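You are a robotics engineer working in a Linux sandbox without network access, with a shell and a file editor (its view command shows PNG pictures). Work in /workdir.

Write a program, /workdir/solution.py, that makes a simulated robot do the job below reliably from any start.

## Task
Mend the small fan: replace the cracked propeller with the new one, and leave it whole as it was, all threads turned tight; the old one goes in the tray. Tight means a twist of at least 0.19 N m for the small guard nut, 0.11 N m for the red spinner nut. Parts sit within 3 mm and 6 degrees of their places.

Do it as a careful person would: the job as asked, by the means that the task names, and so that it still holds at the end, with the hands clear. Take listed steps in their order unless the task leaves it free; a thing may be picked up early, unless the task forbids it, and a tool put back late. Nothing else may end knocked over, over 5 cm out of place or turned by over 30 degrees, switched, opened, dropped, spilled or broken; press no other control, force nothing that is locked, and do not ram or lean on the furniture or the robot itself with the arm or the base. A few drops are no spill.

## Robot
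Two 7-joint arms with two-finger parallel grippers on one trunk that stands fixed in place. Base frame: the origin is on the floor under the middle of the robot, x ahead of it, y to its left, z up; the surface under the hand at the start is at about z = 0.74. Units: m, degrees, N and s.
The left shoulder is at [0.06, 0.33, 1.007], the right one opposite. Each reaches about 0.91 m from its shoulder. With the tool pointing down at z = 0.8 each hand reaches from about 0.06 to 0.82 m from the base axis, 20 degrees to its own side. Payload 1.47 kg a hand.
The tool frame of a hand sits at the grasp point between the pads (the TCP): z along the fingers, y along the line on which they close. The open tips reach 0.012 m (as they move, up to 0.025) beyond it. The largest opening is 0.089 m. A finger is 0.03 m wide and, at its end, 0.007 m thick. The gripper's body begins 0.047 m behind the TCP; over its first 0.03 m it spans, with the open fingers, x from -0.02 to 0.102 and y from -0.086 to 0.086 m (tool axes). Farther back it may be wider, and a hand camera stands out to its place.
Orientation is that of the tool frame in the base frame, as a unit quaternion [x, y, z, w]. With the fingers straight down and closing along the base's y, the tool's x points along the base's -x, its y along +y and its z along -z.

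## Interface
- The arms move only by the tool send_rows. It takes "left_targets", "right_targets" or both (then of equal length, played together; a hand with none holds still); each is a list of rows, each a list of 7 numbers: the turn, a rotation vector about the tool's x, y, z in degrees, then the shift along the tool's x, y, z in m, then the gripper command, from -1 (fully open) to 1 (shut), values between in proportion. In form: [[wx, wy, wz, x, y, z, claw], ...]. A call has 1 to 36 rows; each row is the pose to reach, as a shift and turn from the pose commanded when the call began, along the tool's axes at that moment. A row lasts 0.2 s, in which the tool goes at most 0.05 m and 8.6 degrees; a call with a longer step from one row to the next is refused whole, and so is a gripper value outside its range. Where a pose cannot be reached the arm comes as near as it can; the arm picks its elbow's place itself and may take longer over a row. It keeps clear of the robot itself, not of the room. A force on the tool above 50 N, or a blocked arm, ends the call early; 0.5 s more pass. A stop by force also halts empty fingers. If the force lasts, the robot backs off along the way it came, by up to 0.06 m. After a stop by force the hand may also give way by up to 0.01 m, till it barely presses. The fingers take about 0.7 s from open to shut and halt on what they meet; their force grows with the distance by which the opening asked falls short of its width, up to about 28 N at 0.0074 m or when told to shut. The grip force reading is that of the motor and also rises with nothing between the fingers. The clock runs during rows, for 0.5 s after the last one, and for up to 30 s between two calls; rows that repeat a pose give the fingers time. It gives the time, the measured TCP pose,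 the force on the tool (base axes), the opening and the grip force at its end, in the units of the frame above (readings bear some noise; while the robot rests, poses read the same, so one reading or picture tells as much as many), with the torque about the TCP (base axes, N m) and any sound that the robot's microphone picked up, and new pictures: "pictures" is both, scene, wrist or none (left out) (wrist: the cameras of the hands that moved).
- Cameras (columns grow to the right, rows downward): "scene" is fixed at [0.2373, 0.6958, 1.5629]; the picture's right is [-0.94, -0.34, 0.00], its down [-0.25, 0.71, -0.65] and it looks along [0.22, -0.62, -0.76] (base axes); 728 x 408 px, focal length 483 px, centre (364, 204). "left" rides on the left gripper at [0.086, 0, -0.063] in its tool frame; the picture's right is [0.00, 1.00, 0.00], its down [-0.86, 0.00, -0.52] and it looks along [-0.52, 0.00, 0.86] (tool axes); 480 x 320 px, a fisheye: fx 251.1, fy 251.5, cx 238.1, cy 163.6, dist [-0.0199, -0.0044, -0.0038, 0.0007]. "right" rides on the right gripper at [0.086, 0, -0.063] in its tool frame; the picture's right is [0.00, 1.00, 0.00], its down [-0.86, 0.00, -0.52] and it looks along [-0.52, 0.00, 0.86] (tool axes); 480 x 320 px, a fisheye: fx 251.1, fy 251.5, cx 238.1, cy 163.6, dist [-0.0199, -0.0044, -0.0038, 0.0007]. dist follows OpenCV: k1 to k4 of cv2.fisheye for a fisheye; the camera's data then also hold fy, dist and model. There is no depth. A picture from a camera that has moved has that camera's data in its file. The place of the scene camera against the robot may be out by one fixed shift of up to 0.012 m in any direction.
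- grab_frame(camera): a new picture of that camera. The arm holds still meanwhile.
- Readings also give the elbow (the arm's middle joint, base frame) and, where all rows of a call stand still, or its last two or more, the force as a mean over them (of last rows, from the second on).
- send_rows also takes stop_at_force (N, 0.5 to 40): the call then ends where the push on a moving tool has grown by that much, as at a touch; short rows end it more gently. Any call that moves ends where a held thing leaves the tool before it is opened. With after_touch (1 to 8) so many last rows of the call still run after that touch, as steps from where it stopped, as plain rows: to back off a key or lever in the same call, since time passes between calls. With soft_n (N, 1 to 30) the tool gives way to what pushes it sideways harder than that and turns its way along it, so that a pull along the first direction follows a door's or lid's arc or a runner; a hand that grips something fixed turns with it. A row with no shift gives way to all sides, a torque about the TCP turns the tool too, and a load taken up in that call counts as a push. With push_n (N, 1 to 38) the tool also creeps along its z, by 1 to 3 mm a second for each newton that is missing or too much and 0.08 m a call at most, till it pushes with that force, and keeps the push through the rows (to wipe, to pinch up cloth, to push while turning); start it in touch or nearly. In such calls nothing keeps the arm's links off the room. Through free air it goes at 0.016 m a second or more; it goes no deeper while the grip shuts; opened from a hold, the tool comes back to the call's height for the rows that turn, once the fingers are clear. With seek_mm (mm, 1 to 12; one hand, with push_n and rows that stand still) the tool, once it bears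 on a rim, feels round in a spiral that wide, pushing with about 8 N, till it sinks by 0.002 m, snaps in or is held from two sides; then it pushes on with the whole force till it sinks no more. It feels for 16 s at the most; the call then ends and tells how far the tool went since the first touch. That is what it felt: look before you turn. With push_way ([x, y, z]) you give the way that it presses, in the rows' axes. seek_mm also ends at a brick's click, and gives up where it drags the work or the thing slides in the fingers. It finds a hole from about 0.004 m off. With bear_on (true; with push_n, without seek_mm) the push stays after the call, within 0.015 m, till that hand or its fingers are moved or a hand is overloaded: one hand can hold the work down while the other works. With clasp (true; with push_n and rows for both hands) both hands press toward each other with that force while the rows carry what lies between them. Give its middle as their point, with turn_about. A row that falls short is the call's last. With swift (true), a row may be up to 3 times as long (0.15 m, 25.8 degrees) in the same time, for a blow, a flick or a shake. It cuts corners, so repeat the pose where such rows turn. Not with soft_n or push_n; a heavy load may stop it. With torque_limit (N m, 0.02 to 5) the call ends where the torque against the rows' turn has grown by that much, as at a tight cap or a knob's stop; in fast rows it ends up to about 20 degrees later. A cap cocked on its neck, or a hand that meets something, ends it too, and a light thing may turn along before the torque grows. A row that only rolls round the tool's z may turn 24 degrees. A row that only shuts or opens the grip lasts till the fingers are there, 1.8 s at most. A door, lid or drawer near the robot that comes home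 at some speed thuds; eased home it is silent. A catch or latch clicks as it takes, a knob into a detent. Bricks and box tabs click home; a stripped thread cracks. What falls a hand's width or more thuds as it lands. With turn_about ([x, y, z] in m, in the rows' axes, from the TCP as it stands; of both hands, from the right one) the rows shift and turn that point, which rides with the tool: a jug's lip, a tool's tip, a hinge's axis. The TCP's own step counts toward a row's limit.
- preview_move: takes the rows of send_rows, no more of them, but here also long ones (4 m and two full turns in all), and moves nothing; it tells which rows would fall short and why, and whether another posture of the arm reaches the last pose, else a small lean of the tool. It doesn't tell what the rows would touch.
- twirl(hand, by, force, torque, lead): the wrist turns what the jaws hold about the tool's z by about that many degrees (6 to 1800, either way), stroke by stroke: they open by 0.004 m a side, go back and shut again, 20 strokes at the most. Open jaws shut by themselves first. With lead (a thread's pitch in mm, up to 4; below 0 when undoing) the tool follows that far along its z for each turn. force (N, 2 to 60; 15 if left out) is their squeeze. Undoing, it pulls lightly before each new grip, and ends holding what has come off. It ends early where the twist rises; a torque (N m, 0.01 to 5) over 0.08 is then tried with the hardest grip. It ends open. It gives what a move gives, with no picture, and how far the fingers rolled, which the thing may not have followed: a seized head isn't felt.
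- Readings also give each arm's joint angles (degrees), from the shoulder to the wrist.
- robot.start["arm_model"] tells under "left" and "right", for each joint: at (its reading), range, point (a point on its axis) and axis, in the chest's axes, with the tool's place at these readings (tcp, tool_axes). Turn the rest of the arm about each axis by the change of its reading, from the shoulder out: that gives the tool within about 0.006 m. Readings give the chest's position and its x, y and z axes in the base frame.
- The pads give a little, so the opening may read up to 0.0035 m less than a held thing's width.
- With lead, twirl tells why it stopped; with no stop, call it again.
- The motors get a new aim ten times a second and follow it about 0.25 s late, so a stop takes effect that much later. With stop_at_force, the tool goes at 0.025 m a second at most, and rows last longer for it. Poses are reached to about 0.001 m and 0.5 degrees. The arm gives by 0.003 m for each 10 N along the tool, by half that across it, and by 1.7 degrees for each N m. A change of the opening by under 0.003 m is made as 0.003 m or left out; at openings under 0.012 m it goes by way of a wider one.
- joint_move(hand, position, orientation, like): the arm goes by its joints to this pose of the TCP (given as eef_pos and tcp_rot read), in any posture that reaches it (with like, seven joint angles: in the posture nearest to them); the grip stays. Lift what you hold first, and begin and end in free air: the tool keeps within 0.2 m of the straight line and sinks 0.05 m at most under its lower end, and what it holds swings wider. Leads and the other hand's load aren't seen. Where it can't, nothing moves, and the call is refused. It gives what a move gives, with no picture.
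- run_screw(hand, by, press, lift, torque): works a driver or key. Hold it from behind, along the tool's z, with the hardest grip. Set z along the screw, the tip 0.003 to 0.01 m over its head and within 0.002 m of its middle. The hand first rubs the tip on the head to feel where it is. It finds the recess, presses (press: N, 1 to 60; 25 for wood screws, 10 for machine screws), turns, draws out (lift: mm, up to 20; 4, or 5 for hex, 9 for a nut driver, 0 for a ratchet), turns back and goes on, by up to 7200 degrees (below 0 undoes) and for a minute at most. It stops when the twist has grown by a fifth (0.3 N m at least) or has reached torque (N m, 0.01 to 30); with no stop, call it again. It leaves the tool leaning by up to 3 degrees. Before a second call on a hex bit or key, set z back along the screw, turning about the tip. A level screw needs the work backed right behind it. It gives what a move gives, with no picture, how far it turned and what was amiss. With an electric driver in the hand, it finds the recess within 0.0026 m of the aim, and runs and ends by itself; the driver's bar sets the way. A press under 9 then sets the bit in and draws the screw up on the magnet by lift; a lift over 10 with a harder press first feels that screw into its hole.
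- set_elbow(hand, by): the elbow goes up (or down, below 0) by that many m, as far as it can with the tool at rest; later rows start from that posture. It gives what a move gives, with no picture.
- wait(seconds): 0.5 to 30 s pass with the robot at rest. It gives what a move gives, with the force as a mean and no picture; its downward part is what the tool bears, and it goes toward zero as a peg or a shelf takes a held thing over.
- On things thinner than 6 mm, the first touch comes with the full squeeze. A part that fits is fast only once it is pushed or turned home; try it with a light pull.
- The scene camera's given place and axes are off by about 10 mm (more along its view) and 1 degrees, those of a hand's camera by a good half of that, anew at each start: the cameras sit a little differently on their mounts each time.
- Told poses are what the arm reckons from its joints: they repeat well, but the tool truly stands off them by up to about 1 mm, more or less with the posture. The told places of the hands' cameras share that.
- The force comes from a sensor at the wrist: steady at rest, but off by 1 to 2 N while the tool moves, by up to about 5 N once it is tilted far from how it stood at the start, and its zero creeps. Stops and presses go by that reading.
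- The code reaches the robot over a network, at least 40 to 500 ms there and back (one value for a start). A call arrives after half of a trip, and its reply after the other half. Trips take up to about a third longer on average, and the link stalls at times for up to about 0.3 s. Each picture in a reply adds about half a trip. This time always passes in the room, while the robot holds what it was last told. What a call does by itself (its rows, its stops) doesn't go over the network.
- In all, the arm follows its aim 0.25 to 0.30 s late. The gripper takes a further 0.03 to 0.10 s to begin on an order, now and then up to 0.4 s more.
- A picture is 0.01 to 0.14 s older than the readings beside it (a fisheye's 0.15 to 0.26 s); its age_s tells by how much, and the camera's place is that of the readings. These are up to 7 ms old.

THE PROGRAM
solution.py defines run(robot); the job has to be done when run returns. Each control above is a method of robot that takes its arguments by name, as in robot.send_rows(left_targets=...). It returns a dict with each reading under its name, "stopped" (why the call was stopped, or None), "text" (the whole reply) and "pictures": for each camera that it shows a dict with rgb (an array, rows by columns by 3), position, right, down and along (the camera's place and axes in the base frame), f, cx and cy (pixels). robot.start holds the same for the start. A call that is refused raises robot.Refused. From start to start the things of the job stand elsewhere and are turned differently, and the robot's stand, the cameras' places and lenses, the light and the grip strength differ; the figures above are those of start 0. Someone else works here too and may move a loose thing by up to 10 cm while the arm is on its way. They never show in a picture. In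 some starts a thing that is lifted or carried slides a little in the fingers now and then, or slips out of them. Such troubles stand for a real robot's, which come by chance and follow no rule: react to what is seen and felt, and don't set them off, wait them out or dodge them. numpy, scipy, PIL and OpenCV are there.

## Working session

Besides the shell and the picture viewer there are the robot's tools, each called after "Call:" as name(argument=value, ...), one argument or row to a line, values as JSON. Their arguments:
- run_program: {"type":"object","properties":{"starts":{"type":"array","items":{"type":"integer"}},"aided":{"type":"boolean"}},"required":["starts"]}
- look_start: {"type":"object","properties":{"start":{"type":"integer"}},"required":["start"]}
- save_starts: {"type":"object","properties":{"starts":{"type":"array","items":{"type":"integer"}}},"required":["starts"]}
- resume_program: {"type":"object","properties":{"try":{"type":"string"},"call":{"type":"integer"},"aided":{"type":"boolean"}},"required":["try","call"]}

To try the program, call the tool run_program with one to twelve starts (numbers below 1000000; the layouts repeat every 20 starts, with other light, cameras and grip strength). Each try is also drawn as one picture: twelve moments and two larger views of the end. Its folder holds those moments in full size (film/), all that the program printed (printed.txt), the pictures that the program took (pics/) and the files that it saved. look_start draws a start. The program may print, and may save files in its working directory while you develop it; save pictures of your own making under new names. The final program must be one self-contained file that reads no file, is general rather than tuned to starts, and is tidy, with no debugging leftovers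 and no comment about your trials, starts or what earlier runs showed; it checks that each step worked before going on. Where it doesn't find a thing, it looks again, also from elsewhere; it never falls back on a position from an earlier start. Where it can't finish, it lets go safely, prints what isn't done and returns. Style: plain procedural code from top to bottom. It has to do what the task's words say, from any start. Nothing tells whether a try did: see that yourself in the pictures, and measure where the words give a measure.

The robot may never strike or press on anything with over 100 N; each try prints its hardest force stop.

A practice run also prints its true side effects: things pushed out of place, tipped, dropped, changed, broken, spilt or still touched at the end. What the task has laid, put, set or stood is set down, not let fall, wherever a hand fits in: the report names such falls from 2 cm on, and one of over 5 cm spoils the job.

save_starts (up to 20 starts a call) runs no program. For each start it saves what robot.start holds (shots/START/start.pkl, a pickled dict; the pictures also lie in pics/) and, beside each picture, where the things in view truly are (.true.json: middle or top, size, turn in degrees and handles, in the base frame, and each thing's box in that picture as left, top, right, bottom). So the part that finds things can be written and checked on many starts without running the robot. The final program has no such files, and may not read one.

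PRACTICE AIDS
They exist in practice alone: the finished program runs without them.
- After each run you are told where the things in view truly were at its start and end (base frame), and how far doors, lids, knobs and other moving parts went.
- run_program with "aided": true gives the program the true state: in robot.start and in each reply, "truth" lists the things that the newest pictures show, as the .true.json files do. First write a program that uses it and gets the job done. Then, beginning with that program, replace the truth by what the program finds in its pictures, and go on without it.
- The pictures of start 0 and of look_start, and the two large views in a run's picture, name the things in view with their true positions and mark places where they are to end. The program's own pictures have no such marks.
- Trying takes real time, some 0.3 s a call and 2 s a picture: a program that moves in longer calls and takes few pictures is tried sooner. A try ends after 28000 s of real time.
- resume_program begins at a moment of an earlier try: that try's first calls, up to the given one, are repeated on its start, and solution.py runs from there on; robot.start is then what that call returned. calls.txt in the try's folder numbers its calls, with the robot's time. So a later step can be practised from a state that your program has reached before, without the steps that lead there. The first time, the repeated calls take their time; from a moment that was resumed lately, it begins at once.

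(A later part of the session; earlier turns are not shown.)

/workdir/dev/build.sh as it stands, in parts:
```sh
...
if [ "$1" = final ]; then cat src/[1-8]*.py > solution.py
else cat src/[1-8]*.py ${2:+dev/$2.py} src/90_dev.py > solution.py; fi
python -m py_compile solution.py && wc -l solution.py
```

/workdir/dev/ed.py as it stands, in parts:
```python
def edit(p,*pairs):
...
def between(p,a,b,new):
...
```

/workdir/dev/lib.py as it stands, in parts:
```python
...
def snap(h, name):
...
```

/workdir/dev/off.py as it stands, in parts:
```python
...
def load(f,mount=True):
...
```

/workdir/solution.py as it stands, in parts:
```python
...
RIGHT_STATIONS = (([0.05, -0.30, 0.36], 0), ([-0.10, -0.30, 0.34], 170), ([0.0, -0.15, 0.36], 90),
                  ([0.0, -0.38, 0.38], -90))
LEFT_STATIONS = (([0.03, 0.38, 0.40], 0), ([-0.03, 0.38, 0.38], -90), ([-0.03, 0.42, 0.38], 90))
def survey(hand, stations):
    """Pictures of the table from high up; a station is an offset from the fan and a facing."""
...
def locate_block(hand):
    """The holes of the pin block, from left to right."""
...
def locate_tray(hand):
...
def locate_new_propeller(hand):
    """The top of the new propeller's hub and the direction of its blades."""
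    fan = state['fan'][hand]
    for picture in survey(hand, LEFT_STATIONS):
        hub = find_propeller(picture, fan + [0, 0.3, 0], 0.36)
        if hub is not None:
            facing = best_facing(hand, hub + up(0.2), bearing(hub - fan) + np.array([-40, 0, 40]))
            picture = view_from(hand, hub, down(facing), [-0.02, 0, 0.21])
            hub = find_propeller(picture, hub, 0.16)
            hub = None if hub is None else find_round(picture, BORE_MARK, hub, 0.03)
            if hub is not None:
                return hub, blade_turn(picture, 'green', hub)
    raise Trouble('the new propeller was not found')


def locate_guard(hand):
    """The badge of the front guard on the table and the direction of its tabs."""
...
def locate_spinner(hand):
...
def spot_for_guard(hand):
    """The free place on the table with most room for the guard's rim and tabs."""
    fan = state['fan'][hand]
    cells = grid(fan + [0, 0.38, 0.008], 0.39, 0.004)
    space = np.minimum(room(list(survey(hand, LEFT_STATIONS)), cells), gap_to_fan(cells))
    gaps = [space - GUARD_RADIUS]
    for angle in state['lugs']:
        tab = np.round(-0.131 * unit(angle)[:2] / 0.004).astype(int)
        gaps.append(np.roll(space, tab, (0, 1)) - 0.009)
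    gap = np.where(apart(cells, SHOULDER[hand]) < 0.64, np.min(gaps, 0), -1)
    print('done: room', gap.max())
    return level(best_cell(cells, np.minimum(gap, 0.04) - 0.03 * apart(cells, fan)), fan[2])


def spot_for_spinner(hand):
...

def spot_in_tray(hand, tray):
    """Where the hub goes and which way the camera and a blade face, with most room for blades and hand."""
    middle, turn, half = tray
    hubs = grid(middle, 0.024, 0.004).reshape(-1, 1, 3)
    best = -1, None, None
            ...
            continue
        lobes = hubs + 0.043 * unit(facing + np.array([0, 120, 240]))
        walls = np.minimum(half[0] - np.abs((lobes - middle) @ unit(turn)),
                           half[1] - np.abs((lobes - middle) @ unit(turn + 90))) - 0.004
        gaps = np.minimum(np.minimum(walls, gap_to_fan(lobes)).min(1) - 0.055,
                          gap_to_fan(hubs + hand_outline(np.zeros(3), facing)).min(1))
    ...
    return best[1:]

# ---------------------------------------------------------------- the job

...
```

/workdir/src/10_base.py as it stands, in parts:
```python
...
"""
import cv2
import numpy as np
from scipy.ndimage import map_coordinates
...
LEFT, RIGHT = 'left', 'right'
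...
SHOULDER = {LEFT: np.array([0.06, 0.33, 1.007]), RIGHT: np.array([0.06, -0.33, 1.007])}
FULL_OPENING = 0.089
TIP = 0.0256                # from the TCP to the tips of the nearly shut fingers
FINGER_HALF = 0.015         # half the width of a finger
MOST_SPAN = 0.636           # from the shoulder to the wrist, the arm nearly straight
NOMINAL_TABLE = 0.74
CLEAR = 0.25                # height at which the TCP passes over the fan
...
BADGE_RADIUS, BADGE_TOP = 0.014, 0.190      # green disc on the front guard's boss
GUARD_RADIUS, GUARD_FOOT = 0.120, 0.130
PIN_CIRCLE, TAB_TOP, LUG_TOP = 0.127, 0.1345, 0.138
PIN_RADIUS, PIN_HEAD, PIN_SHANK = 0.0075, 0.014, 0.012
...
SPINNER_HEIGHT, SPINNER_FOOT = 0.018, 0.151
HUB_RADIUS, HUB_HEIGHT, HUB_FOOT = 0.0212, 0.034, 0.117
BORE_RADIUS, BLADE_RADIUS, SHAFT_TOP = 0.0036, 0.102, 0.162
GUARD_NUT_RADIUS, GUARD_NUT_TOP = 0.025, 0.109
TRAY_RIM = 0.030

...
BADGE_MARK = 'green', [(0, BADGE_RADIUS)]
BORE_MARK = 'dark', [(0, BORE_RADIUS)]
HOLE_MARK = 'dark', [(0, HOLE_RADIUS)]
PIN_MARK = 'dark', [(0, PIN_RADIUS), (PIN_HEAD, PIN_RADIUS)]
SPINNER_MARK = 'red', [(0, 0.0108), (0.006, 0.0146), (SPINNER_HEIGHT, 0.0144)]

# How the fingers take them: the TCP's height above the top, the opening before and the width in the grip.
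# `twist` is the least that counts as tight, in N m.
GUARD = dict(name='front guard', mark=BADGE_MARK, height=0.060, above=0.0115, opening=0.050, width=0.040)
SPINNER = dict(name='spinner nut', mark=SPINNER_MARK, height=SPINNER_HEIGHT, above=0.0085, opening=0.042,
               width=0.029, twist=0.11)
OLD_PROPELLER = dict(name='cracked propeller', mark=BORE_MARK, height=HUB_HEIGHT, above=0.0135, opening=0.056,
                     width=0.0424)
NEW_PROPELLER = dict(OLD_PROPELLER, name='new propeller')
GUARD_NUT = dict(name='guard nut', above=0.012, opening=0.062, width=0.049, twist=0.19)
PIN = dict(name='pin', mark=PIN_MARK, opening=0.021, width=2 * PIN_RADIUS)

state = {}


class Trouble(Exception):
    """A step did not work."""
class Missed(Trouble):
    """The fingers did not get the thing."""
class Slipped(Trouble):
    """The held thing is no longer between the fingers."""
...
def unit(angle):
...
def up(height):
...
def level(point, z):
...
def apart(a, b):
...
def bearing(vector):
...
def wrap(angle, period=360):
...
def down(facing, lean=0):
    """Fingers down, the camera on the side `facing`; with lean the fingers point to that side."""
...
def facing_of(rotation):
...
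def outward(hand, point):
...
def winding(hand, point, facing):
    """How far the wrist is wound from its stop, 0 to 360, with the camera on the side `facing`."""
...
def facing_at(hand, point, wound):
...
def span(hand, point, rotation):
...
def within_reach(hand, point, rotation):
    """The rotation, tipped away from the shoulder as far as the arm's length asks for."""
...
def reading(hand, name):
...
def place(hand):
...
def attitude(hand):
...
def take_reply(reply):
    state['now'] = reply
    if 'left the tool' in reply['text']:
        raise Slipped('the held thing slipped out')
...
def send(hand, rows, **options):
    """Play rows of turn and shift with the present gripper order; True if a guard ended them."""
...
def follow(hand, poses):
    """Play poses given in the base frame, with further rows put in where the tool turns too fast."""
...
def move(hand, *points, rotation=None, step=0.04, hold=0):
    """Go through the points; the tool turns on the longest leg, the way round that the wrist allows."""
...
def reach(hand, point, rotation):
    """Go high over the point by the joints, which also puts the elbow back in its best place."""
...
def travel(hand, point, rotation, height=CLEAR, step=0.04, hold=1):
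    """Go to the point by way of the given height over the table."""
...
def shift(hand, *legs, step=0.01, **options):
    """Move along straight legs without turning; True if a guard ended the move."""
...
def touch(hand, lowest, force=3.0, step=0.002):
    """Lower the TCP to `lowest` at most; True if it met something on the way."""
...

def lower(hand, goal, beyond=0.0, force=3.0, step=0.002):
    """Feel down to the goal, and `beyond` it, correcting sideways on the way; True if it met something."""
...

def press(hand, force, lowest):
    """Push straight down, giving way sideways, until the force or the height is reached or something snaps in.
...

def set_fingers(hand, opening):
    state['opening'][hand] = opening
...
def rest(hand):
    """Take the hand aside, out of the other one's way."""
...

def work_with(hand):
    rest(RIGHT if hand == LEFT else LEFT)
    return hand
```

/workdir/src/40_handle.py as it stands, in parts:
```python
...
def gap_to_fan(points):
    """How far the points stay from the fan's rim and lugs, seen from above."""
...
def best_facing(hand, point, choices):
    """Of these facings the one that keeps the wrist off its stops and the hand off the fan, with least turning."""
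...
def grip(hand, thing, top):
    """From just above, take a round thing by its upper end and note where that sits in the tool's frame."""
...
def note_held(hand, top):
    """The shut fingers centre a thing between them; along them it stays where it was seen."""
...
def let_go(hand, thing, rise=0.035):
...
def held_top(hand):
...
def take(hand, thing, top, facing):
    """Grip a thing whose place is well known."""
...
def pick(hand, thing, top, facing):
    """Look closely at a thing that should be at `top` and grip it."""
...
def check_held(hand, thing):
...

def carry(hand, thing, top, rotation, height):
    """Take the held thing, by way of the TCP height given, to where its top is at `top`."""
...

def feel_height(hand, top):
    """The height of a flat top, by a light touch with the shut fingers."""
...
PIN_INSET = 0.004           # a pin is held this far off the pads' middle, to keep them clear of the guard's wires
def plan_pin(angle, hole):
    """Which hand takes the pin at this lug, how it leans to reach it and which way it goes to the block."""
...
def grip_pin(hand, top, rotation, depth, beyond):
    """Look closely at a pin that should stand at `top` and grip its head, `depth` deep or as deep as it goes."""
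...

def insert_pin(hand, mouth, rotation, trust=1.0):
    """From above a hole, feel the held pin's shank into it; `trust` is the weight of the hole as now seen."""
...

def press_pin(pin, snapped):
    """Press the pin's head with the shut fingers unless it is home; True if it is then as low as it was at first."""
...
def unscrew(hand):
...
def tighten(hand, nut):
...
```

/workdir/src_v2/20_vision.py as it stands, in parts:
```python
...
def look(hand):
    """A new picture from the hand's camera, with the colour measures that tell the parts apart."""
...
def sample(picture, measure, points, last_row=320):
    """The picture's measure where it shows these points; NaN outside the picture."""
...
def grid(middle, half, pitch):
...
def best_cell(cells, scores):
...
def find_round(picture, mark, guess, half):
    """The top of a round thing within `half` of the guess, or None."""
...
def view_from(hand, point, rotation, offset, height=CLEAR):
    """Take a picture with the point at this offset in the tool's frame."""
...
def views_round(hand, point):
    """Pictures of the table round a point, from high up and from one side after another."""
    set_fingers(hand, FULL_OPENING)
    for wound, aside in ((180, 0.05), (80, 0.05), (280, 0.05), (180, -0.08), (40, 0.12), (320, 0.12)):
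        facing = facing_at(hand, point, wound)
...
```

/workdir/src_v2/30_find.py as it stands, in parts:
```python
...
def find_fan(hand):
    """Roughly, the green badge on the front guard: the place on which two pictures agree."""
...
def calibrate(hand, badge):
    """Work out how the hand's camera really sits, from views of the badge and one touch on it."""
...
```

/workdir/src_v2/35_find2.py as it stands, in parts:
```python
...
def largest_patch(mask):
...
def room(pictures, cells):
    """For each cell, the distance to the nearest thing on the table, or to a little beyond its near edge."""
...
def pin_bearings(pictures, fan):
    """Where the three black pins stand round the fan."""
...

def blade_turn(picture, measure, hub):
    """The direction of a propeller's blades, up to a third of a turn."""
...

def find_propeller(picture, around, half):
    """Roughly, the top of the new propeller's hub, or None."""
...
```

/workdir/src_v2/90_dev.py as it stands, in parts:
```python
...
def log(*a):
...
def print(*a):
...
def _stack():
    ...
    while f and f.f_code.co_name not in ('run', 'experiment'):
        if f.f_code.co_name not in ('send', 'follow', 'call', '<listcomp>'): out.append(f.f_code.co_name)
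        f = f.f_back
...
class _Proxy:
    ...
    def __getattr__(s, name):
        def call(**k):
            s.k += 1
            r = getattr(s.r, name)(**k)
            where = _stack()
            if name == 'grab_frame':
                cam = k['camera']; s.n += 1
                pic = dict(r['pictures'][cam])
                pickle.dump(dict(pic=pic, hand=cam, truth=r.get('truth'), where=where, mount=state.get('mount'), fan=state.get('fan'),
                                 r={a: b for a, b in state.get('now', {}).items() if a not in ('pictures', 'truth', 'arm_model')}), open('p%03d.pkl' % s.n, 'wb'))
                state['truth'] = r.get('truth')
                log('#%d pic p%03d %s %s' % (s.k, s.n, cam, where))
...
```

View /workdir/v/a.png

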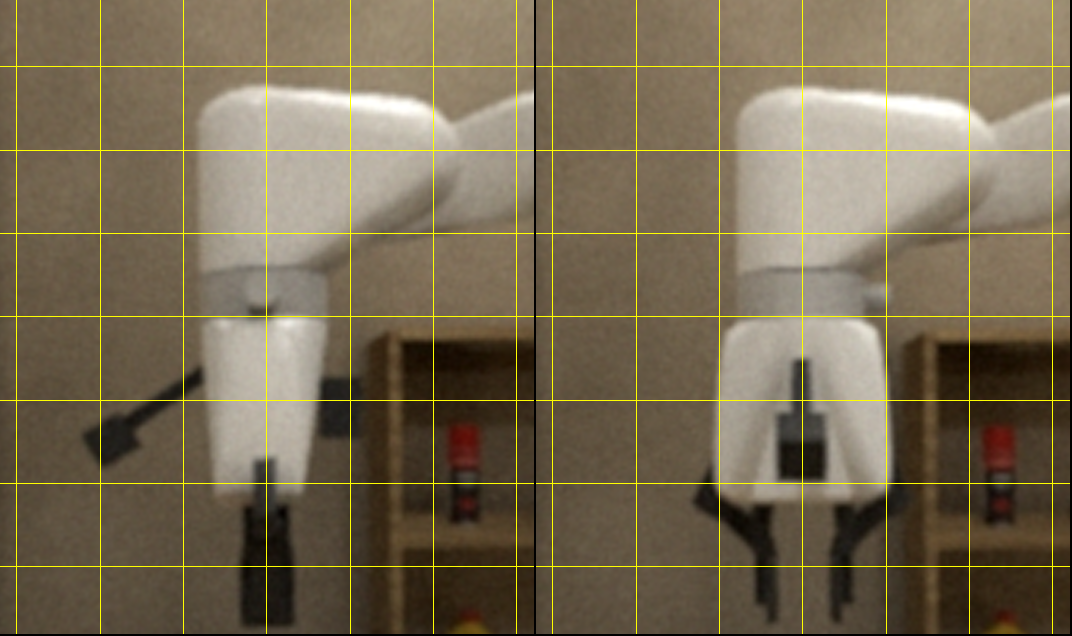

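```bash
cd /workdir && cat > /tmp/e.py <<'E'
import sys; sys.path.insert(0,'dev')
from ed import *
edit('src/10_base.py',
 ("BORE_RADIUS, BLADE_RADIUS, SHAFT_TOP = 0.0036, 0.102, 0.162","BORE_RADIUS, SHAFT_TOP = 0.0036, 0.1635"),
 ("HUB_RADIUS, HUB_HEIGHT, HUB_FOOT = 0.0212, 0.034, 0.117","HUB_HEIGHT, HUB_FOOT = 0.034, 0.117"),
 ("GUARD_NUT_RADIUS, GUARD_NUT_TOP = 0.025, 0.109","GUARD_NUT_TOP = 0.109"),
 ("GUARD_RADIUS, GUARD_FOOT = 0.120, 0.130","GUARD_RADIUS = 0.120"),
 ("TRAY_RIM = 0.030","TRAY_FLOOR, TRAY_RIM = 0.004, 0.030"),
 ("""    state['now'] = reply
    if 'left""","""    state['now'] = reply
    if 'left"""),
 ("""def work_with(hand):
    rest(RIGHT if hand == LEFT else LEFT)
""","""def work_with(hand):
    rest(RIGHT if hand == LEFT else LEFT)
    state['hand'] = hand
"""))
between('src/10_base.py','# How the fingers take them','state = {}','''# How the fingers take them: the TCP's height above the top, the opening before and the width in the grip.
# `twist` is the least that counts as tight, in N m. A fallen thing is searched for as a `patch` (colour measure,
# least and most width in pixels), as far off as it may `roll` and at these `heights`.
GUARD = dict(name='front guard', mark=BADGE_MARK, height=0.060, radius=0.137, above=0.0115, opening=0.050, width=0.040,
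             patch=('green', 9, 45), roll=0.24, heights=(0.05, 0.23))
SPINNER = dict(name='spinner nut', mark=SPINNER_MARK, height=SPINNER_HEIGHT, radius=0.03, above=0.0085, opening=0.042,
               width=0.029, twist=0.11, patch=('red', 9, 41), roll=0.36, heights=(0.011, 0.18))
OLD_PROPELLER = dict(name='cracked propeller', mark=BORE_MARK, height=HUB_HEIGHT, radius=0.102, above=0.0135,
                     opening=0.056, width=0.0424, patch=('dark', 3, 13), roll=0.2, heights=(0.03, 0.2))
NEW_PROPELLER = dict(OLD_PROPELLER, name='new propeller')
GUARD_NUT = dict(name='guard nut', above=0.012, opening=0.062, width=0.049, twist=0.19)
PIN = dict(name='pin', mark=PIN_MARK, radius=0.03, opening=0.021, width=2 * PIN_RADIUS,
           patch=('dark', 5, 21), roll=0.36, heights=(0.008, 0.009))

''')
between('src/10_base.py','def press(','def set_fingers','''def press(hand, force, lowest, stride=0.003):
    """Push straight down, giving way sideways, until the force or the height is reached or something snaps in.

    The hand then eases off without lifting. Returns whether there was a snap.
    """
    zero, back, aim = reading(hand, 'wrist_force'), attitude(hand).inv(), place(hand)
    snapped = False
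    for _ in range(18):
        push = reading(hand, 'wrist_force') - zero
        if snapped or place(hand)[2] < lowest or (push[2] > force and apart(push, 0) < 0.2 * force):
            break
        step = level(0.0003 * push, 0 if push[2] > force else -stride)
        aim += step
        blocked = send(hand, [[0, 0, 0, *back.apply(step)]] * 3, stop_at_force=30)
        snapped = 'snap' in state['now']['text']
        if blocked:
            break
    shift(hand, place(hand) - aim, step=0.004)
    return snapped


''')
between('src/40_handle.py','def carry(','def feel_height','''def lift(hand, thing, way=up(0.04)):
    """Lift the held thing and, if it lay low beside the fan, draw it out from under the rim."""
    off = place(hand) - state['fan'][hand]
    out = max(0, 0.15 + thing['radius'] - apart(off + way, 0)) if off[2] < 0.11 else 0
    shift(hand, way, out * unit(bearing(off)), step=0.008)


def carry(hand, thing, top, rotation, height):
    """Take the held thing, by way of the TCP height given, to where its top is at `top`."""
    travel(hand, top - rotation.apply(state['held']), rotation, height, step=0.03, hold=2)
    check_held(hand, thing)


def set_down(hand, thing, foot, rotation, height):
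    """Stand the held thing on the spot and note where its top is; False, still holding it, if it stays too high."""
    top = foot + up(thing['height'])
    carry(hand, thing, top + up(0.05), rotation, height)
    if not touch(hand, place(hand)[2] - 0.06, step=0.003):
        raise Trouble(f"nothing was felt under the {thing['name']}")
    if held_top(hand)[2] > top[2] + 0.013:
        return False
    state['at'][thing['name']] = level(held_top(hand), top[2])
    let_go(hand, thing)
    return True


def feel_into(hand, aim, depth):
    """Find a hole by touch and enter it `depth` deep. With the TCP at `aim` the held thing should just meet its mouth.

    The highest touch marks the rim, so a thing that has slid down in the fingers is allowed for.
    """
    facing = facing_of(attitude(hand))
    rim = aim[2]
    for number, (x, y) in enumerate(((0, 0), (2.5, 0), (-2.5, 0), (0, 0), (0, 2), (0, -2), (5, 0), (-5, 0),
                                     (2.5, 2), (2.5, -2), (-2.5, 2), (-2.5, -2), (7.5, 0), (-7.5, 0), (0, 0))):
        spot = level(aim + (x * unit(facing) + y * unit(facing + 90)) / 1000, rim)
        if number:
            shift(hand, up(rim + 0.009 - place(hand)[2]), step=0.004)
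        lower(hand, spot, depth + 0.002, step=0.001)
        rim = max(rim, place(hand)[2])
        if place(hand)[2] > rim - depth:
            press(hand, 8, rim - depth - 0.0005, stride=0.002)
        if place(hand)[2] < rim - depth:
            return
    shift(hand, up(0.02))
    raise Trouble('the hole was not felt')


''')
between('src/40_handle.py','def insert_pin','def press_pin','''def insert_pin(hand, mouth, rotation, depth, trust):
    """From above a hole, feel the held pin's shank into it; `trust` is the weight of the hole as now seen."""
    move(hand, mouth + up(0.054) - rotation.apply(state['held']), rotation=rotation, step=0.02, hold=2)
    seen = find_round(look(hand), HOLE_MARK, mouth, 0.006)
    check_held(hand, PIN)
    if seen is not None:
        mouth = mouth + trust * (seen - mouth)
    aim = mouth + up(PIN_HEAD + PIN_SHANK) - rotation.apply(state['held'])
    move(hand, aim + up(0.014), rotation=rotation, step=0.01)
    check_held(hand, PIN)
    feel_into(hand, aim, depth)


def stand_pin(hand, pin, rotation, trust):
    """Leave the held pin standing in its hole of the block."""
    insert_pin(hand, pin['hole'], rotation, 0.004, trust)
    touch(hand, place(hand)[2] - 0.012, force=5)
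    let_go(hand, dict(PIN, opening=0.03), 0.05)
    if find_round(look(hand), PIN_MARK, pin['hole'] + up(PIN_HEAD), 0.005) is None:
        raise Slipped('a pin does not stand in the block')


def park_pin(pin):
    hand = work_with(pin['hand'])
    top = state['fan'][hand] + PIN_CIRCLE * unit(pin['angle']) + up(TAB_TOP + PIN_HEAD)
    top = grip_pin(hand, top, down(pin['angle'], pin['lean']), TAB_TOP + PIN_HEAD - LUG_TOP, 0.003)
    pin.setdefault('home', top)
    shift(hand, up(0.036), step=0.003)
    check_held(hand, PIN)
    follow(hand, pin['way'][1:])
    stand_pin(hand, pin, pin['way'][-1][1], 1.0)


def fit_pin(pin):
    hand = work_with(pin['hand'])
    depth = PIN_HEAD - 0.0012 - (FINGER_HALF + PIN_INSET) * np.sin(np.radians(pin['lean']))
    grip_pin(hand, pin['hole'] + up(PIN_HEAD), pin['way'][-1][1], depth, 0)
    shift(hand, up(0.02), step=0.005)
    follow(hand, pin['way'][:0:-1])
    rotation = down(pin['angle'], pin['lean'])
    insert_pin(hand, pin['home'] - up(PIN_HEAD), rotation, 0.0022, 0.6)
    snapped = press(hand, 30, pin['home'][2] - rotation.apply(state['held'])[2] + 0.0015)
    let_go(hand, PIN, 0.026)
    for _ in range(3):
        if press_pin(pin, snapped):
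            return
        grip_pin(hand, pin['home'] + up(0.005), rotation, 0.011, 0)
        let_go(hand, PIN, 0.026)
    raise Trouble('a pin did not go home')


''')
between('src/35_find2.py','def blade_turn','def find_propeller','''def blade_turn(picture, hub):
    """The direction of a propeller's blades, up to a third of a turn: where the colour is most like the hub's."""
    angles = np.arange(0, 360, 3.0)
    rings = hub + np.arange(0.045, 0.09, 0.005)[:, None, None] * unit(angles) - up(HUB_HEIGHT / 2)
    unlike = sum(np.abs(sample(picture, measure, rings) - np.nanmedian(sample(picture, measure, hub + 0.013 * unit(angles))))
                 for measure in ('green', 'warm')).clip(0, 0.4)
    like = np.nan_to_num(np.nanmean(unlike) - unlike)
    return np.degrees(np.angle((like * np.exp(3j * np.radians(angles))).sum())) / 3


''')
s=open('src/80_run.py').read()
i=s.index('# ---------------------------------------------------------------- the job')
open('src/50_locate.py','w').write(s[:i].replace("blade_turn(picture, 'green', hub)","blade_turn(picture, hub)").replace("    print('done: room', gap.max())\n",""))
E
python /tmp/e.py
cat > src/60_fallen.py <<'E'
# ---------------------------------------------------------------- things that have fallen

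LOW_LEAN = 65               # with this lean the fingers take a thing off the table so as to turn it by a right angle


def patch_votes(picture, thing, cells):
    """How strongly the picture shows a patch of the thing's colour and size at each cell."""
    measure, *sizes = thing['patch']
    small, large = (cv2.morphologyEx(picture[measure], cv2.MORPH_OPEN,
                                     cv2.getStructuringElement(cv2.MORPH_ELLIPSE, (size, size))) for size in sizes)
    patches = cv2.GaussianBlur(small - large, (0, 0), max(1.3, sizes[0] / 2.5))
    return np.nan_to_num(sample(dict(picture, patches=patches), 'patches', cells)).astype(np.float32)


def search(thing):
    """Where a thing is that the hand has just lost: the place on which pictures from several sides agree."""
    hand = state['hand']
    around = level(place(hand), state['table'])
    cells = np.stack([grid(around + up(height), thing['roll'], 0.003) for height in np.arange(*thing['heights'], 0.005)])
    possible = (apart(cells[..., None, :], state['holes']).min(-1) > 0.012) & (cells[..., 1] < state['fan'][hand][1] + 0.62)
    votes = []
    for side, stations in ((hand, None), (RIGHT, RIGHT_STATIONS), (LEFT, LEFT_STATIONS)):
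        pictures = survey(work_with(side), stations) if stations else views_round(side, around)
        votes += [patch_votes(picture, thing, cells) for picture in pictures]
        ranked = np.sort(votes, 0)
        agreed = possible * (ranked[-3] + 0.2 * ranked[-5:].sum(0))
        print('done: search', thing['name'], agreed.max(), best_cell(cells, agreed))
        if agreed.max() > 0.4:
            return best_cell(cells, agreed)
    raise Trouble(f"the fallen {thing['name']} was not found")


def hand_points(opening):
    """Points on the fingers, the gripper's body and its camera, in the tool's frame."""
    fingers = [(x, opening / 2 + y, z) for x in np.linspace(-FINGER_HALF, FINGER_HALF, 5)
               for y, z in ((0, TIP), (0.007, TIP), (0.012, 0.015), (0.015, -0.005))]
    body = [(x, y, z) for x in (-0.033, 0.033) for y in (0.015, 0.052) for z in np.arange(-0.05, -0.2, -0.02)]
    half = np.array([*fingers, *body, (0, opening / 2 + 0.048, -0.045), (-0.056, 0.015, -0.085),
                     (-0.056, 0.015, -0.12), (0.095, 0.015, -0.06), (0.11, 0.015, -0.08)])
    return np.r_[half, half * [1, -1, 1]]


def clearance(points):
    """How far points stay from the fan, the tray's wall and the block."""
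    height = points[..., 2] - state['table']
    return np.min([np.max([gap_to_fan(points), 0.08 - height, height - BADGE_TOP], 0),
                   np.maximum(np.abs(within_tray(points)) - 0.004, height - TRAY_RIM),
                   np.maximum(apart(points[..., None, :], state['holes']).min(-1) - 0.02, height - 0.03)], 0)


def can_hold(hand, point, rotation):
    return span(hand, point, rotation) <= MOST_SPAN and abs(winding(hand, point, facing_of(rotation)) - 180) < 160


def plan_grab(thing, point, hands, facings, leans):
    """The hand, TCP and rotation with most room for a grip; ways that have failed come last."""
    above = thing['above'] if leans == [0] else TIP - 0.006
    body = hand_points(thing['opening'] + 0.016)
    low = point[2] < state['table'] + 0.08
    best = -np.inf, None
    for hand, facing, lean, slide in product(hands, facings, leans, (0, -0.009, 0.009)):
        rotation = down(facing, lean)
        goal = point - rotation.apply([slide - 0.009 * np.sin(np.radians(lean)), 0, above])
        if leans == [0]:
            rotation = within_reach(hand, goal, rotation)
        steep = lean < LOW_LEAN or 30 <= abs(wrap(facing - outward(hand, goal))) <= 100
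        if (slide and (lean or leans == [0])) or not steep or not can_hold(hand, goal, rotation):
            continue
        back = -rotation.apply([0, 0, 0.07])
        way = goal + np.array([0 * back, back / 2, back, back + up(0.04), back + up(0.08)])
        score = min(clearance(way[:, None] + rotation.apply(body)).min(), 0.012) if low else 0
        score -= 0.00006 * abs(lean) + 0.2 * abs(slide) + 0.004 * hands.index(hand)
        score -= 0.00001 * abs(winding(hand, goal, facing) - 180)
        score -= 0.01 * sum(abs(wrap(facing - failed, 180)) < 35 for failed in state['failed'])
        if score > best[0]:
            best = score, (hand, goal, rotation)
    if best[1] is None:
        raise Trouble(f"the fallen {thing['name']} is out of reach")
    print('done: grab', best[0], best[1][0], facing_of(best[1][2]), best[1][2].apply([0, 0, 1]))
    return best[1]


def grab(thing, point, hands, facings=range(0, 360, 15), leans=[0]):
    """Grip a fallen thing however it lies and lift it; returns the hand."""
    state['tray'] = locate_tray(work_with(RIGHT))
    hand, goal, rotation = plan_grab(thing, point, hands, facings, leans)
    back = -rotation.apply([0, 0, 0.07])
    set_fingers(work_with(hand), thing['opening'] + 0.016)
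    reach(hand, goal + back, down(facing_of(rotation)))
    move(hand, goal + back + up(0.08), rotation=rotation)
    if not shift(hand, goal + back - place(hand), step=0.005, stop_at_force=4):
        shift(hand, goal - place(hand), step=0.003, stop_at_force=3)
    shift(hand, up(0.0015))
    if np.linalg.norm(place(hand) - goal) > 0.011 or not 0.004 < set_fingers(hand, 0) < thing['width'] + 0.014:
        state['failed'].append(facing_of(rotation))
        set_fingers(hand, thing['opening'] + 0.016)
        shift(hand, back, up(0.08))
        raise Missed(f"the fingers did not get the fallen {thing['name']}")
    state['failed'].clear()
    note_held(hand, point)
    lift(hand, thing, back)
    return hand


def lay(hand, thing, point, rotation, force=3):
    """Put the held thing down, however it is held, with the noted place on it over the point."""
    goal = point - rotation.apply(state['held'])
    move(hand, level(place(hand), max(place(hand)[2], state['table'] + 0.2)))
    travel(hand, goal + up(0.03 + 0.3 * thing['radius']), rotation, CLEAR + 0.4 * thing['radius'], step=0.03)
    if reading(hand, 'opening') < 0.003:
        raise Slipped(f"the {thing['name']} slipped out")
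    touch(hand, goal[2] - 0.02, force, step=0.003)
    let_go(hand, dict(thing, opening=reading(hand, 'opening') + 0.014), 0.06)


def spot_for_turning():
    """A free place for the right hand to turn a small thing, and the way its fingers point when they lie low."""
    hand = work_with(RIGHT)
    fan = state['fan'][hand]
    cells = grid(fan + [0.05, -0.3, 0.008], 0.3, 0.004)
    space = room(list(survey(hand, RIGHT_STATIONS)), cells)[::4, ::4]
    spots = cells[::4, ::4]
    usable = (apart(spots, SHOULDER[hand]) > 0.27) & (apart(spots, SHOULDER[hand]) < 0.62)
    usable &= (space > 0.025) & (gap_to_fan(spots) > 0.07) & (within_tray(spots) < 0)
    best = -np.inf, None
    for spot, free in zip(spots[usable], space[usable]):
        for facing in outward(hand, spot) + np.array([-90, -60, -35, 35, 60, 90]):
            body = np.concatenate([down(facing, lean).apply(hand_points(0.04)) for lean in (LOW_LEAN, 0, LOW_LEAN - 90)])
            score = min(clearance(spot + up(0.018) + body).min(), 0.04) + min(free, 0.06)
            if score > best[0]:
                best = score, (spot, facing)
    if best[1] is None:
        raise Trouble('there is no room to turn a fallen thing')
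    print('done: turning spot', best[0], best[1][0] - fan, best[1][1])
    return best[1]


def lie_of(hand, thing, spot, facing):
    """Look straight down on a small thing: the picture, its middle and the direction of its axis (None if upright)."""
    picture = view_from(hand, spot, down(facing), [0.07, 0, 0.1])
    cells = grid(spot, 0.04, 0.0005)
    values = sample(picture, thing['mark'][0], cells)
    plain, most = np.nanpercentile(values, [50, 99])
    points = cells[largest_patch(values > 0.4 * plain + 0.6 * most)]
    if most - plain < 0.3 or len(points) < 500:
        raise Missed(f"the {thing['name']} is not where it was put")
    middle = points.mean(0)
    spreads, axes = np.linalg.eigh(np.cov(points[:, :2].T))
    print('done: lie', len(points), most - plain, np.sqrt(spreads), middle)
    if spreads[1] < 1.22 ** 2 * spreads[0]:
        return picture, middle, None
    if thing is SPINNER:
        return picture, middle, facing + wrap(bearing(axes[:, 0]) - facing, 180)
    axis = bearing(axes[:, 1] * np.sum(((points - middle)[:, :2] @ axes[:, 1]) ** 3))
    return picture, middle - 0.0033 * unit(axis), axis


def grip_small(hand, thing, middle, rotation, goal):
    """Come down beside a small thing until the fingertips are just off the table and grip it."""
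    set_fingers(hand, thing['opening'] + 0.006)
    move(hand, level(goal, state['table'] + 0.13))
    move(hand, place(hand), rotation=rotation)
    move(hand, goal + up(0.035), rotation=rotation, hold=1)
    lower(hand, goal, 0.004)
    shift(hand, up(0.0015))
    if place(hand)[2] > goal[2] + 0.006 or abs(set_fingers(hand, 0) - thing['width']) > 0.004:
        let_go(hand, thing, 0.08)
        raise Missed(f"the fingers did not get the {thing['name']}")
    note_held(hand, middle)
    shift(hand, up(0.04))


def turn_small(thing):
    """Fetch a fallen pin or spinner nut and turn it by right angles until its right end is up.

    The spinner nut then stands on the table; a pin is left in the right hand, which leans by LOW_LEAN - 90.
    """
    point = search(thing)
    state['tray'] = locate_tray(work_with(RIGHT))
    spot, facing = spot_for_turning()
    hand = grab(thing, point, [RIGHT, LEFT], leans=[0, -28, 25, LOW_LEAN])
    if hand == LEFT:
        lay(hand, thing, state['fan'][hand] + [-0.175, -0.09, 0.008], down(180))
        raise Missed(f"the {thing['name']} was passed to the other hand")
    lay(hand, thing, spot, down(facing))
    for _ in range(8):
        picture, middle, axis = lie_of(hand, thing, spot, facing)
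        top = level(middle, state['table'] + SPINNER_HEIGHT)
        if thing is SPINNER and axis is None and find_round(picture, HOLE_MARK, top, 0.005) is None:
            state['at'][thing['name']] = top
            return
        ahead = facing if axis is None else axis
        if abs(wrap(ahead - facing)) > 15:
            across = best_facing(hand, middle, (ahead, ahead + 180))
            grip_small(hand, thing, middle, down(across), level(middle, state['table'] + TIP))
            lay(hand, thing, spot, down(across + facing - ahead))
            continue
        grip_small(hand, thing, middle, down(ahead, LOW_LEAN), level(middle - 0.018 * unit(ahead), state['table'] + 0.0245))
        if thing is PIN and axis is not None:
            note_held(hand, middle - PIN_HEAD / 2 * unit(ahead))
            state['held'] += attitude(hand).inv().apply(up(0)) * 0
            return
        lay(hand, thing, spot, down(facing, LOW_LEAN - 90))
    raise Trouble(f"the {thing['name']} could not be turned upright")


def recover_spinner():
    turn_small(SPINNER)


def stands_at(hand, top, rotation):
    reach(hand, top, rotation)
    return find_round(view_from(hand, top, rotation, [0.035, 0, 0.08]), PIN_MARK, top, 0.008) is not None


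def recover_pin(pin):
    """Stand a pin that has slipped out in its hole of the block."""
    hand, lost = work_with(pin['hand']), state['lost']
    set_fingers(hand, PIN['opening'])
    if apart(lost, pin['hole']) < 0.03 and stands_at(hand, pin['hole'] + up(PIN_HEAD), pin['way'][-1][1]):
        return
    if apart(lost, pin['home']) < 0.03 and stands_at(hand, pin['home'] + up(0.004), down(pin['angle'], pin['lean'])):
        return park_pin(pin)
    turn_small(PIN)
    row = bearing(state['holes'][2] - state['holes'][0])
    rotations = [down(row + turn, LOW_LEAN - 90) for turn in (90, 270, 60, 120, 240, 300)]
    over = pin['hole'] + up(0.03)

    def room_for_hand(rotation):
        body = over + rotation.apply(hand_points(0.03)[20:] - state['held'])
        return can_hold(RIGHT, over, rotation), round(min(0.015, clearance(body[body[:, 2] > over[2] + 0.015]).min()), 3)

    rotation = max(rotations, key=room_for_hand)
    move(RIGHT, level(place(RIGHT), state['table'] + 0.15), rotation=down(facing_of(attitude(RIGHT))))
    carry(RIGHT, PIN, pin['hole'] + up(0.1), rotation, 0.2)
    stand_pin(RIGHT, pin, rotation, 0.3)


def recover_guard():
    hand = grab(GUARD, search(GUARD), [LEFT])
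    facing = best_facing(hand, state['spot'], facing_of(attitude(hand)) + np.array([0, 120, 240]))
    lay(hand, GUARD, state['spot'] + up(GUARD['height']), down(facing), force=6)
    state['at'][GUARD['name']] = state['spot'] + up(GUARD['height'])


def recover_old_propeller():
    hub = search(OLD_PROPELLER)
    hand = work_with(RIGHT)
    reach(hand, hub, down(facing_at(hand, hub, 100)))
    turn = blade_turn(view_from(hand, hub, down(facing_at(hand, hub, 100)), [0, 0, 0.17]), hub)
    grab(OLD_PROPELLER, hub, [hand], turn + np.array([0, 120, 240]))
    foot, facing = spot_in_tray(hand)
    lay(hand, OLD_PROPELLER, foot + up(HUB_HEIGHT), down(facing), force=6)
    check_tray(hand, foot)


def recover_new_propeller():
    hub = search(NEW_PROPELLER)
    if hub[2] > state['table'] + HUB_HEIGHT + 0.006 or apart(hub, state['fan'][LEFT]) < 0.2:
        hand = grab(NEW_PROPELLER, hub, [LEFT])
        home = state['at'][NEW_PROPELLER['name']]
        lay(hand, NEW_PROPELLER, home, down(best_facing(hand, home, np.arange(0, 360, 15))), force=6)


E
cat > src/80_run.py <<'E'
# ---------------------------------------------------------------- the job

def get_bearings():
    hand = work_with(RIGHT)
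    views = calibrate(hand, find_fan(hand))
    state['lugs'] = pin_bearings(views, state['fan'][hand])
    state['holes'] = locate_block(hand)
    calibrate(work_with(LEFT), state['fan'][RIGHT] + up(BADGE_TOP))
    state['pins'] = [plan_pin(angle, hole) for angle, hole in zip(state['lugs'], state['holes'])]


def seat_guard(hand, rotation):
    """Lower the held guard onto the fan and let go."""
    seat = state['fan'][hand] + up(BADGE_TOP)
    carry(hand, GUARD, seat + up(0.025), rotation, 0.268)
    aim = seat - rotation.apply(state['held'])
    move(hand, aim + up(0.018), rotation=rotation, hold=1)
    lower(hand, aim, 0.005, force=4)
    let_go(hand, GUARD)


def take_guard_off():
    hand = work_with(LEFT)
    state['spot'] = spot_for_guard(hand)
    facing = state['lugs'][0] + 300
    take(hand, GUARD, state['fan'][hand] + up(BADGE_TOP), facing)
    shift(hand, up(0.015), step=0.004)
    if not set_down(hand, GUARD, state['spot'], down(facing), 0.268):
        seat_guard(hand, down(facing))
        raise Missed('something was in the way of the front guard')


def take_spinner_off():
    hand = work_with(RIGHT)
    fan = state['fan'][hand]
    spot = spot_for_spinner(hand)
    take(hand, SPINNER, fan + up(SPINNER_FOOT + SPINNER_HEIGHT), facing_at(hand, fan, 180))
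    unscrew(hand)
    shift(hand, up(0.015), step=0.005)
    for _ in range(3):
        if set_down(hand, SPINNER, spot, down(best_facing(hand, spot, np.arange(0, 360, 15))), 0.215):
            return
        spot = spot_for_spinner(hand)
    raise Trouble('there is no room for the spinner nut')


def check_tray(hand, foot):
    """Make sure that the old propeller lies flat on the tray's floor."""
    hub = foot + up(HUB_HEIGHT)
    state['tray'] = locate_tray(hand)
    rotation = down(bearing(hub - state['fan'][hand]))
    reach(hand, hub, rotation)
    top = find_round(view_from(hand, hub, rotation, [0.02, 0, 0.1]), BORE_MARK, hub, 0.015)
    if top is None or within_tray(top) < 0.075 or abs(feel_height(hand, top) - hub[2]) > 0.003:
        raise Slipped('the cracked propeller does not lie flat in the tray')


def discard_old_propeller():
    hand = work_with(RIGHT)
    fan = state['fan'][hand]
    state['tray'] = locate_tray(hand)
    foot, facing = spot_in_tray(hand)
    hub = fan + up(HUB_FOOT + HUB_HEIGHT)
    state['blades'] = blade_turn(view_from(hand, hub, down(facing_at(hand, fan, 100)), [0, 0, 0.14]), hub)
    take(hand, OLD_PROPELLER, hub, best_facing(hand, hub, state['blades'] + np.array([0, 120, 240])))
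    shift(hand, up(0.05), step=0.006)
    if not set_down(hand, OLD_PROPELLER, foot, down(facing), 0.235):
        let_go(hand, OLD_PROPELLER)
    check_tray(hand, foot)


def tighten_guard_nut():
    hand = work_with(RIGHT)
    fan = state['fan'][hand]
    take(hand, GUARD_NUT, fan + up(GUARD_NUT_TOP), facing_at(hand, fan, 150))
    tighten(hand, GUARD_NUT)
    let_go(hand, GUARD_NUT, 0.09)


def fit_new_propeller():
    hand = work_with(LEFT)
    fan = state['fan'][hand]
    hub, turn = locate_new_propeller(hand)
    state['at'][NEW_PROPELLER['name']] = hub
    facing = best_facing(hand, hub, turn + np.arange(0, 360, 60))
    pick(hand, NEW_PROPELLER, hub, facing)
    lift(hand, NEW_PROPELLER)
    seat = fan + up(HUB_FOOT + HUB_HEIGHT)
    rotation = down(best_facing(hand, seat, facing + state['blades'] - turn + np.array([0, 120, 240])))
    mouth = fan + up(SHAFT_TOP + HUB_HEIGHT)
    carry(hand, NEW_PROPELLER, mouth + up(0.02), rotation, 0.235)
    feel_into(hand, mouth - rotation.apply(state['held']), 0.006)
    touch(hand, place(hand)[2] - 0.048, force=6, step=0.0025)
    let_go(hand, NEW_PROPELLER, 0.05)
    proud = feel_height(hand, seat + rotation.apply([0, 0.015, 0])) - seat[2]
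    print('done: hub proud by', proud)
    if abs(proud) > 0.002:
        raise Slipped('the new propeller is not down on its seat')


def fit_spinner():
    hand = work_with(RIGHT)
    fan = state['fan'][hand]
    top = locate_spinner(hand)
    pick(hand, SPINNER, top, best_facing(hand, top, np.arange(0, 360, 15)))
    lift(hand, SPINNER)
    rotation = down(facing_at(hand, fan, 150))
    mouth = fan + up(SHAFT_TOP + SPINNER_HEIGHT)
    carry(hand, SPINNER, mouth + up(0.018), rotation, 0.215)
    feel_into(hand, mouth - rotation.apply(state['held']), 0.0035)
    tighten(hand, SPINNER)
    let_go(hand, SPINNER)
    top = fan + up(SPINNER_FOOT + SPINNER_HEIGHT)
    proud = feel_height(hand, top) - top[2]
    print('done: spinner proud by', proud)
    if abs(proud) > 0.0015:
        raise Trouble('the spinner nut is not down on the hub')


def fit_guard():
    hand = work_with(LEFT)
    seat = state['fan'][hand] + up(BADGE_TOP)
    top, turn = locate_guard(hand)
    lug = np.mean([wrap(bearing(pin['home'] - state['fan'][pin['hand']]) - pin['angle']) for pin in state['pins']])
    lug += state['lugs'][0]
    turn = wrap(turn - lug, 120)
    pick(hand, GUARD, top, lug + turn + 300)
    rotation = down(facing_of(attitude(hand)) - turn)
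    lift(hand, GUARD)
    seat_guard(hand, rotation)
    proud = feel_height(hand, seat) - seat[2]
    print('done: guard proud by', proud)
    if proud > 0.0008:
        raise Slipped('the front guard is not down in its seat')


def attempt(step, recover=None, again=False):
    """Do a step, more than once if the fingers miss. What slips out is recovered; with `again` the step is then redone."""
    action = step
    for _ in range(10):
        try:
            action()
            if action is step or not again:
                return
            action = step
        except Missed as trouble:
            print(f'{trouble}; trying again')
        except Slipped as trouble:
            if recover is None:
                raise
            print(f'{trouble}; recovering it')
            state['lost'] = place(state['hand'])
            action = recover
    raise Trouble('it failed too often')


def run(robot):
    state.clear()
    state.update(robot=robot, now=robot.start, table=NOMINAL_TABLE, fan={}, at={}, failed=[],
                 opening={LEFT: FULL_OPENING, RIGHT: FULL_OPENING}, mount={LEFT: np.zeros(6), RIGHT: np.zeros(6)})
    get_bearings()
    for pin in state['pins']:
        attempt(partial(park_pin, pin), partial(recover_pin, pin))
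    attempt(take_guard_off, recover_guard)
    attempt(take_spinner_off, recover_spinner)
    attempt(discard_old_propeller, recover_old_propeller)
    attempt(tighten_guard_nut)
    attempt(fit_new_propeller, recover_new_propeller, again=True)
    attempt(fit_spinner, recover_spinner, again=True)
    attempt(fit_guard, recover_guard, again=True)
    for pin in state['pins'][::-1]:
        attempt(partial(fit_pin, pin), partial(recover_pin, pin), again=True)
    rest(RIGHT)
    rest(LEFT)
    print('done: all')
E
cat > /tmp/e.py <<'E'
import sys; sys.path.insert(0,'dev')
from ed import *
edit('src/10_base.py',("import cv2\n","from functools import partial\nfrom itertools import product\n\nimport cv2\n"))
edit('src/60_fallen.py',("            state['held'] += attitude(hand).inv().apply(up(0)) * 0\n",""),
 ("            note_held(hand, middle - PIN_HEAD / 2 * unit(ahead))\n","            state['held'] -= attitude(hand).inv().apply(PIN_HEAD / 2 * unit(ahead))\n"),
 ("    hand = state['hand']\n    around = level(place(hand), state['table'])\n","    around = level(state['lost'], state['table'])\n    hand = work_with(min(SHOULDER, key=lambda hand: apart(around, SHOULDER[hand])))\n"),
 ("    let_go(hand, dict(thing, opening=reading(hand, 'opening') + 0.014), 0.06)\n","    let_go(hand, dict(thing, opening=reading(hand, 'opening') + 0.014), 0.06)\n    state['lost'] = point\n"),
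 ("""    state['tray'] = locate_tray(work_with(RIGHT))
    hand, goal""","""    hand, goal"""),
 ("""    point = search(thing)
    state['tray'] = locate_tray(work_with(RIGHT))
""","""    point = search(thing)
"""),
 ("""    around = level(state['lost'], state['table'])
""","""    state['tray'] = locate_tray(work_with(RIGHT))
    around = level(state['lost'], state['table'])
"""))
edit('src/50_locate.py',("""    set_fingers(hand, FULL_OPENING)
    for offset""","""    if state['opening'][hand] or reading(hand, 'opening') < 0.003:
        set_fingers(hand, FULL_OPENING)
    for offset"""),
 ("""def spot_in_tray(hand, tray):
""","""def within_tray(points):
    \"\"\"How far points lie inside the tray's wall; outside it is below zero.\"\"\"
    middle, turn, half = state['tray']
    return np.minimum(half[0] - np.abs((points - middle) @ unit(turn)),
                      half[1] - np.abs((points - middle) @ unit(turn + 90))) - 0.002


def spot_in_tray(hand):
"""),
 ("""    middle, turn, half = tray
    hubs""","""    middle = state['tray'][0] + up(TRAY_FLOOR)
    hubs"""),
 ("""        walls = np.minimum(half[0] - np.abs((lobes - middle) @ unit(turn)),
                           half[1] - np.abs((lobes - middle) @ unit(turn + 90))) - 0.004
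        gaps = np.minimum(np.minimum(walls, gap_to_fan""","""        gaps = np.minimum(np.minimum(within_tray(lobes) - 0.002, gap_to_fan"""))
edit('src/90_dev.py',("""            r = getattr(s.r, name)(**k)
            where = _stack()
""","""            where = _stack()
            slip = name == 'send_rows' and 'inject' in globals() and inject(k, where)
            r = getattr(s.r, name)(**k)
            if slip:
                s.r.wait(seconds=2); r = dict(r); r['text'] += '\\nINJECTED: the held thing left the tool'
"""),("('send', 'follow', 'call', '<listcomp>')","('send', 'follow', 'call', '<listcomp>', 'attempt', '<genexpr>')"),
 ("mount=state.get('mount'), fan=state.get('fan'),","mount=state.get('mount'), fan=state.get('fan'), lost=state.get('lost'), holes=state.get('holes'), lugs=state.get('lugs'), tray=state.get('tray'), table=state['table'],"))
E
python /tmp/e.py
cat > dev/x6.py <<'E'


# ---- practice harness: drops things during their carries
STEPS = dict(park_pin=42, take_guard_off=32, take_spinner_off=22, discard_old_propeller=30, fit_new_propeller=26, fit_spinner=24, fit_guard=26, fit_pin=34)
CHANCE = dict(park_pin=.7, take_guard_off=.5, take_spinner_off=.4, discard_old_propeller=.6, fit_new_propeller=.6, fit_spinner=.6, fit_guard=.6, fit_pin=.4)
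_inj = dict(left=None, rng=None, cool=False)
def inject(k, where):
    parts = where.split('/')
    if parts[0] not in STEPS:
        if parts[0].startswith('recover'): _inj['cool'] = True
        return False
    key = [a for a in k if a.endswith('_targets')][0]; hand = key[:-8]; rows = k[key]
    if _inj['rng'] is None: _inj['rng'] = np.random.default_rng(int(state['fan'][RIGHT][0] * 1e8))
    held = rows[0][6] > .99 and 0.005 < reading(hand, 'opening') and 'set_fingers' not in parts
    if not held or 'stop_at_force' in k or 'withstands' in parts or 'feel_into' in parts or 'press' in parts:
        if 'set_fingers' in parts: _inj['left'] = None
        return False
    if _inj['left'] is None:
        redo = _inj['cool'] and parts[0].startswith('fit'); _inj['cool'] = False
        _inj['left'] = int(_inj['rng'].integers(4, STEPS[parts[0]])) if _inj['rng'].random() < CHANCE[parts[0]] and not redo else 10 ** 6
    if _inj['left'] >= len(rows):
        _inj['left'] -= len(rows); return False
    n = _inj['left']; _inj['left'] = 10 ** 6
    rows = [list(r) for r in (rows + rows[-1:] * 3)[:n + 3]][:36]
    rows[n][6] = 1 - 2 * (float(reading(hand, 'opening')) + 0.012) / FULL_OPENING
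    k[key] = rows
    if not parts[0].startswith('fit'): _inj['cool'] = False
    return True
_search = search
def search(thing):
    log('LOST', thing['name'], state['lost'] - state['fan'][RIGHT])
    seen = []
    def look_(hand, _look=look):
        p = _look(hand); seen.extend(state['truth'] or []); return p
    old = look; globals()['look'] = look_
    try: p = _search(thing)
    except Trouble as e: p = None
    finally: globals()['look'] = old
    name = {'pin': 'guard pin'}.get(thing['name'], thing['name'])
    T = [t for t in seen if name in t['name'] and (thing is not PIN or t['tilt'] > 20)]
    if not T: log('SEARCH no truth', p); raise Trouble('not in view')
    t = T[-1]; c = np.array(t['centre']); top = c + up({'front guard': .03, 'pin': 0, 'spinner nut': 0}.get(thing['name'], .017))
    log('SEARCH', thing['name'], 'true', c - level(state['fan'][RIGHT], .74), 'tilt', t['tilt'], 'err', None if p is None else p - top)
    return top if p is None or np.linalg.norm(p - top) > (.035 if thing['radius'] > .05 else .015) else p
E
dev/build.sh dev x6; python - <<'E'
import sys; sys.path.insert(0,'dev')
from off import *
for r in sorted(glob.glob('runs/023*'))+sorted(glob.glob('runs/021*')):
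    out=[]
    for f in sorted(glob.glob(r+'/p0[2-4]*.pkl')):
        d=pickle.load(open(f,'rb')); w=d['where']
        if w.startswith('discard_old_propeller/view_from'):
            p=load(f); out.append(round(blade_turn(p,state['fan']['right']+up(.151)),1))
        if 'locate_new_propeller/view_from' in w:
            p=load(f); t=[t for t in d['truth'] if t['name']=='new propeller'][0]; h=np.array(t['centre'])-.01*unit(t['yaw']); out.append(round(wrap(blade_turn(p,level(h,.774))-t['yaw'],120),1))
    print(r[-11:],out,end='; ')
E
```

```text
1553 solution.py
023_start40 [np.float64(27.4), np.float64(-7.7)]; 023_start42 [np.float64(25.4), np.float64(-11.4)]; 023_start44 [np.float64(29.7), np.float64(3.5)]; 023_start47 [np.float64(33.1), np.float64(11.7)]; 023_start50 [np.float64(25.2), np.float64(8.4)]; 023_start54 [np.float64(28.9), np.float64(1.9)]; 023_start55 [np.float64(30.3), np.float64(6.6)]; 023_start58 [np.float64(26.3)]; 021_start22 []; 021_start23 [np.float64(26.2), np.float64(-0.3)]; 021_start29 [np.float64(21.7), np.float64(-12.0)]; 021_start30 [np.float64(25.0), np.float64(6.4)]; 021_start33 [np.float64(25.6), np.float64(5.3)]; 021_start47 [np.float64(33.4), np.float64(12.8)]; 
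```

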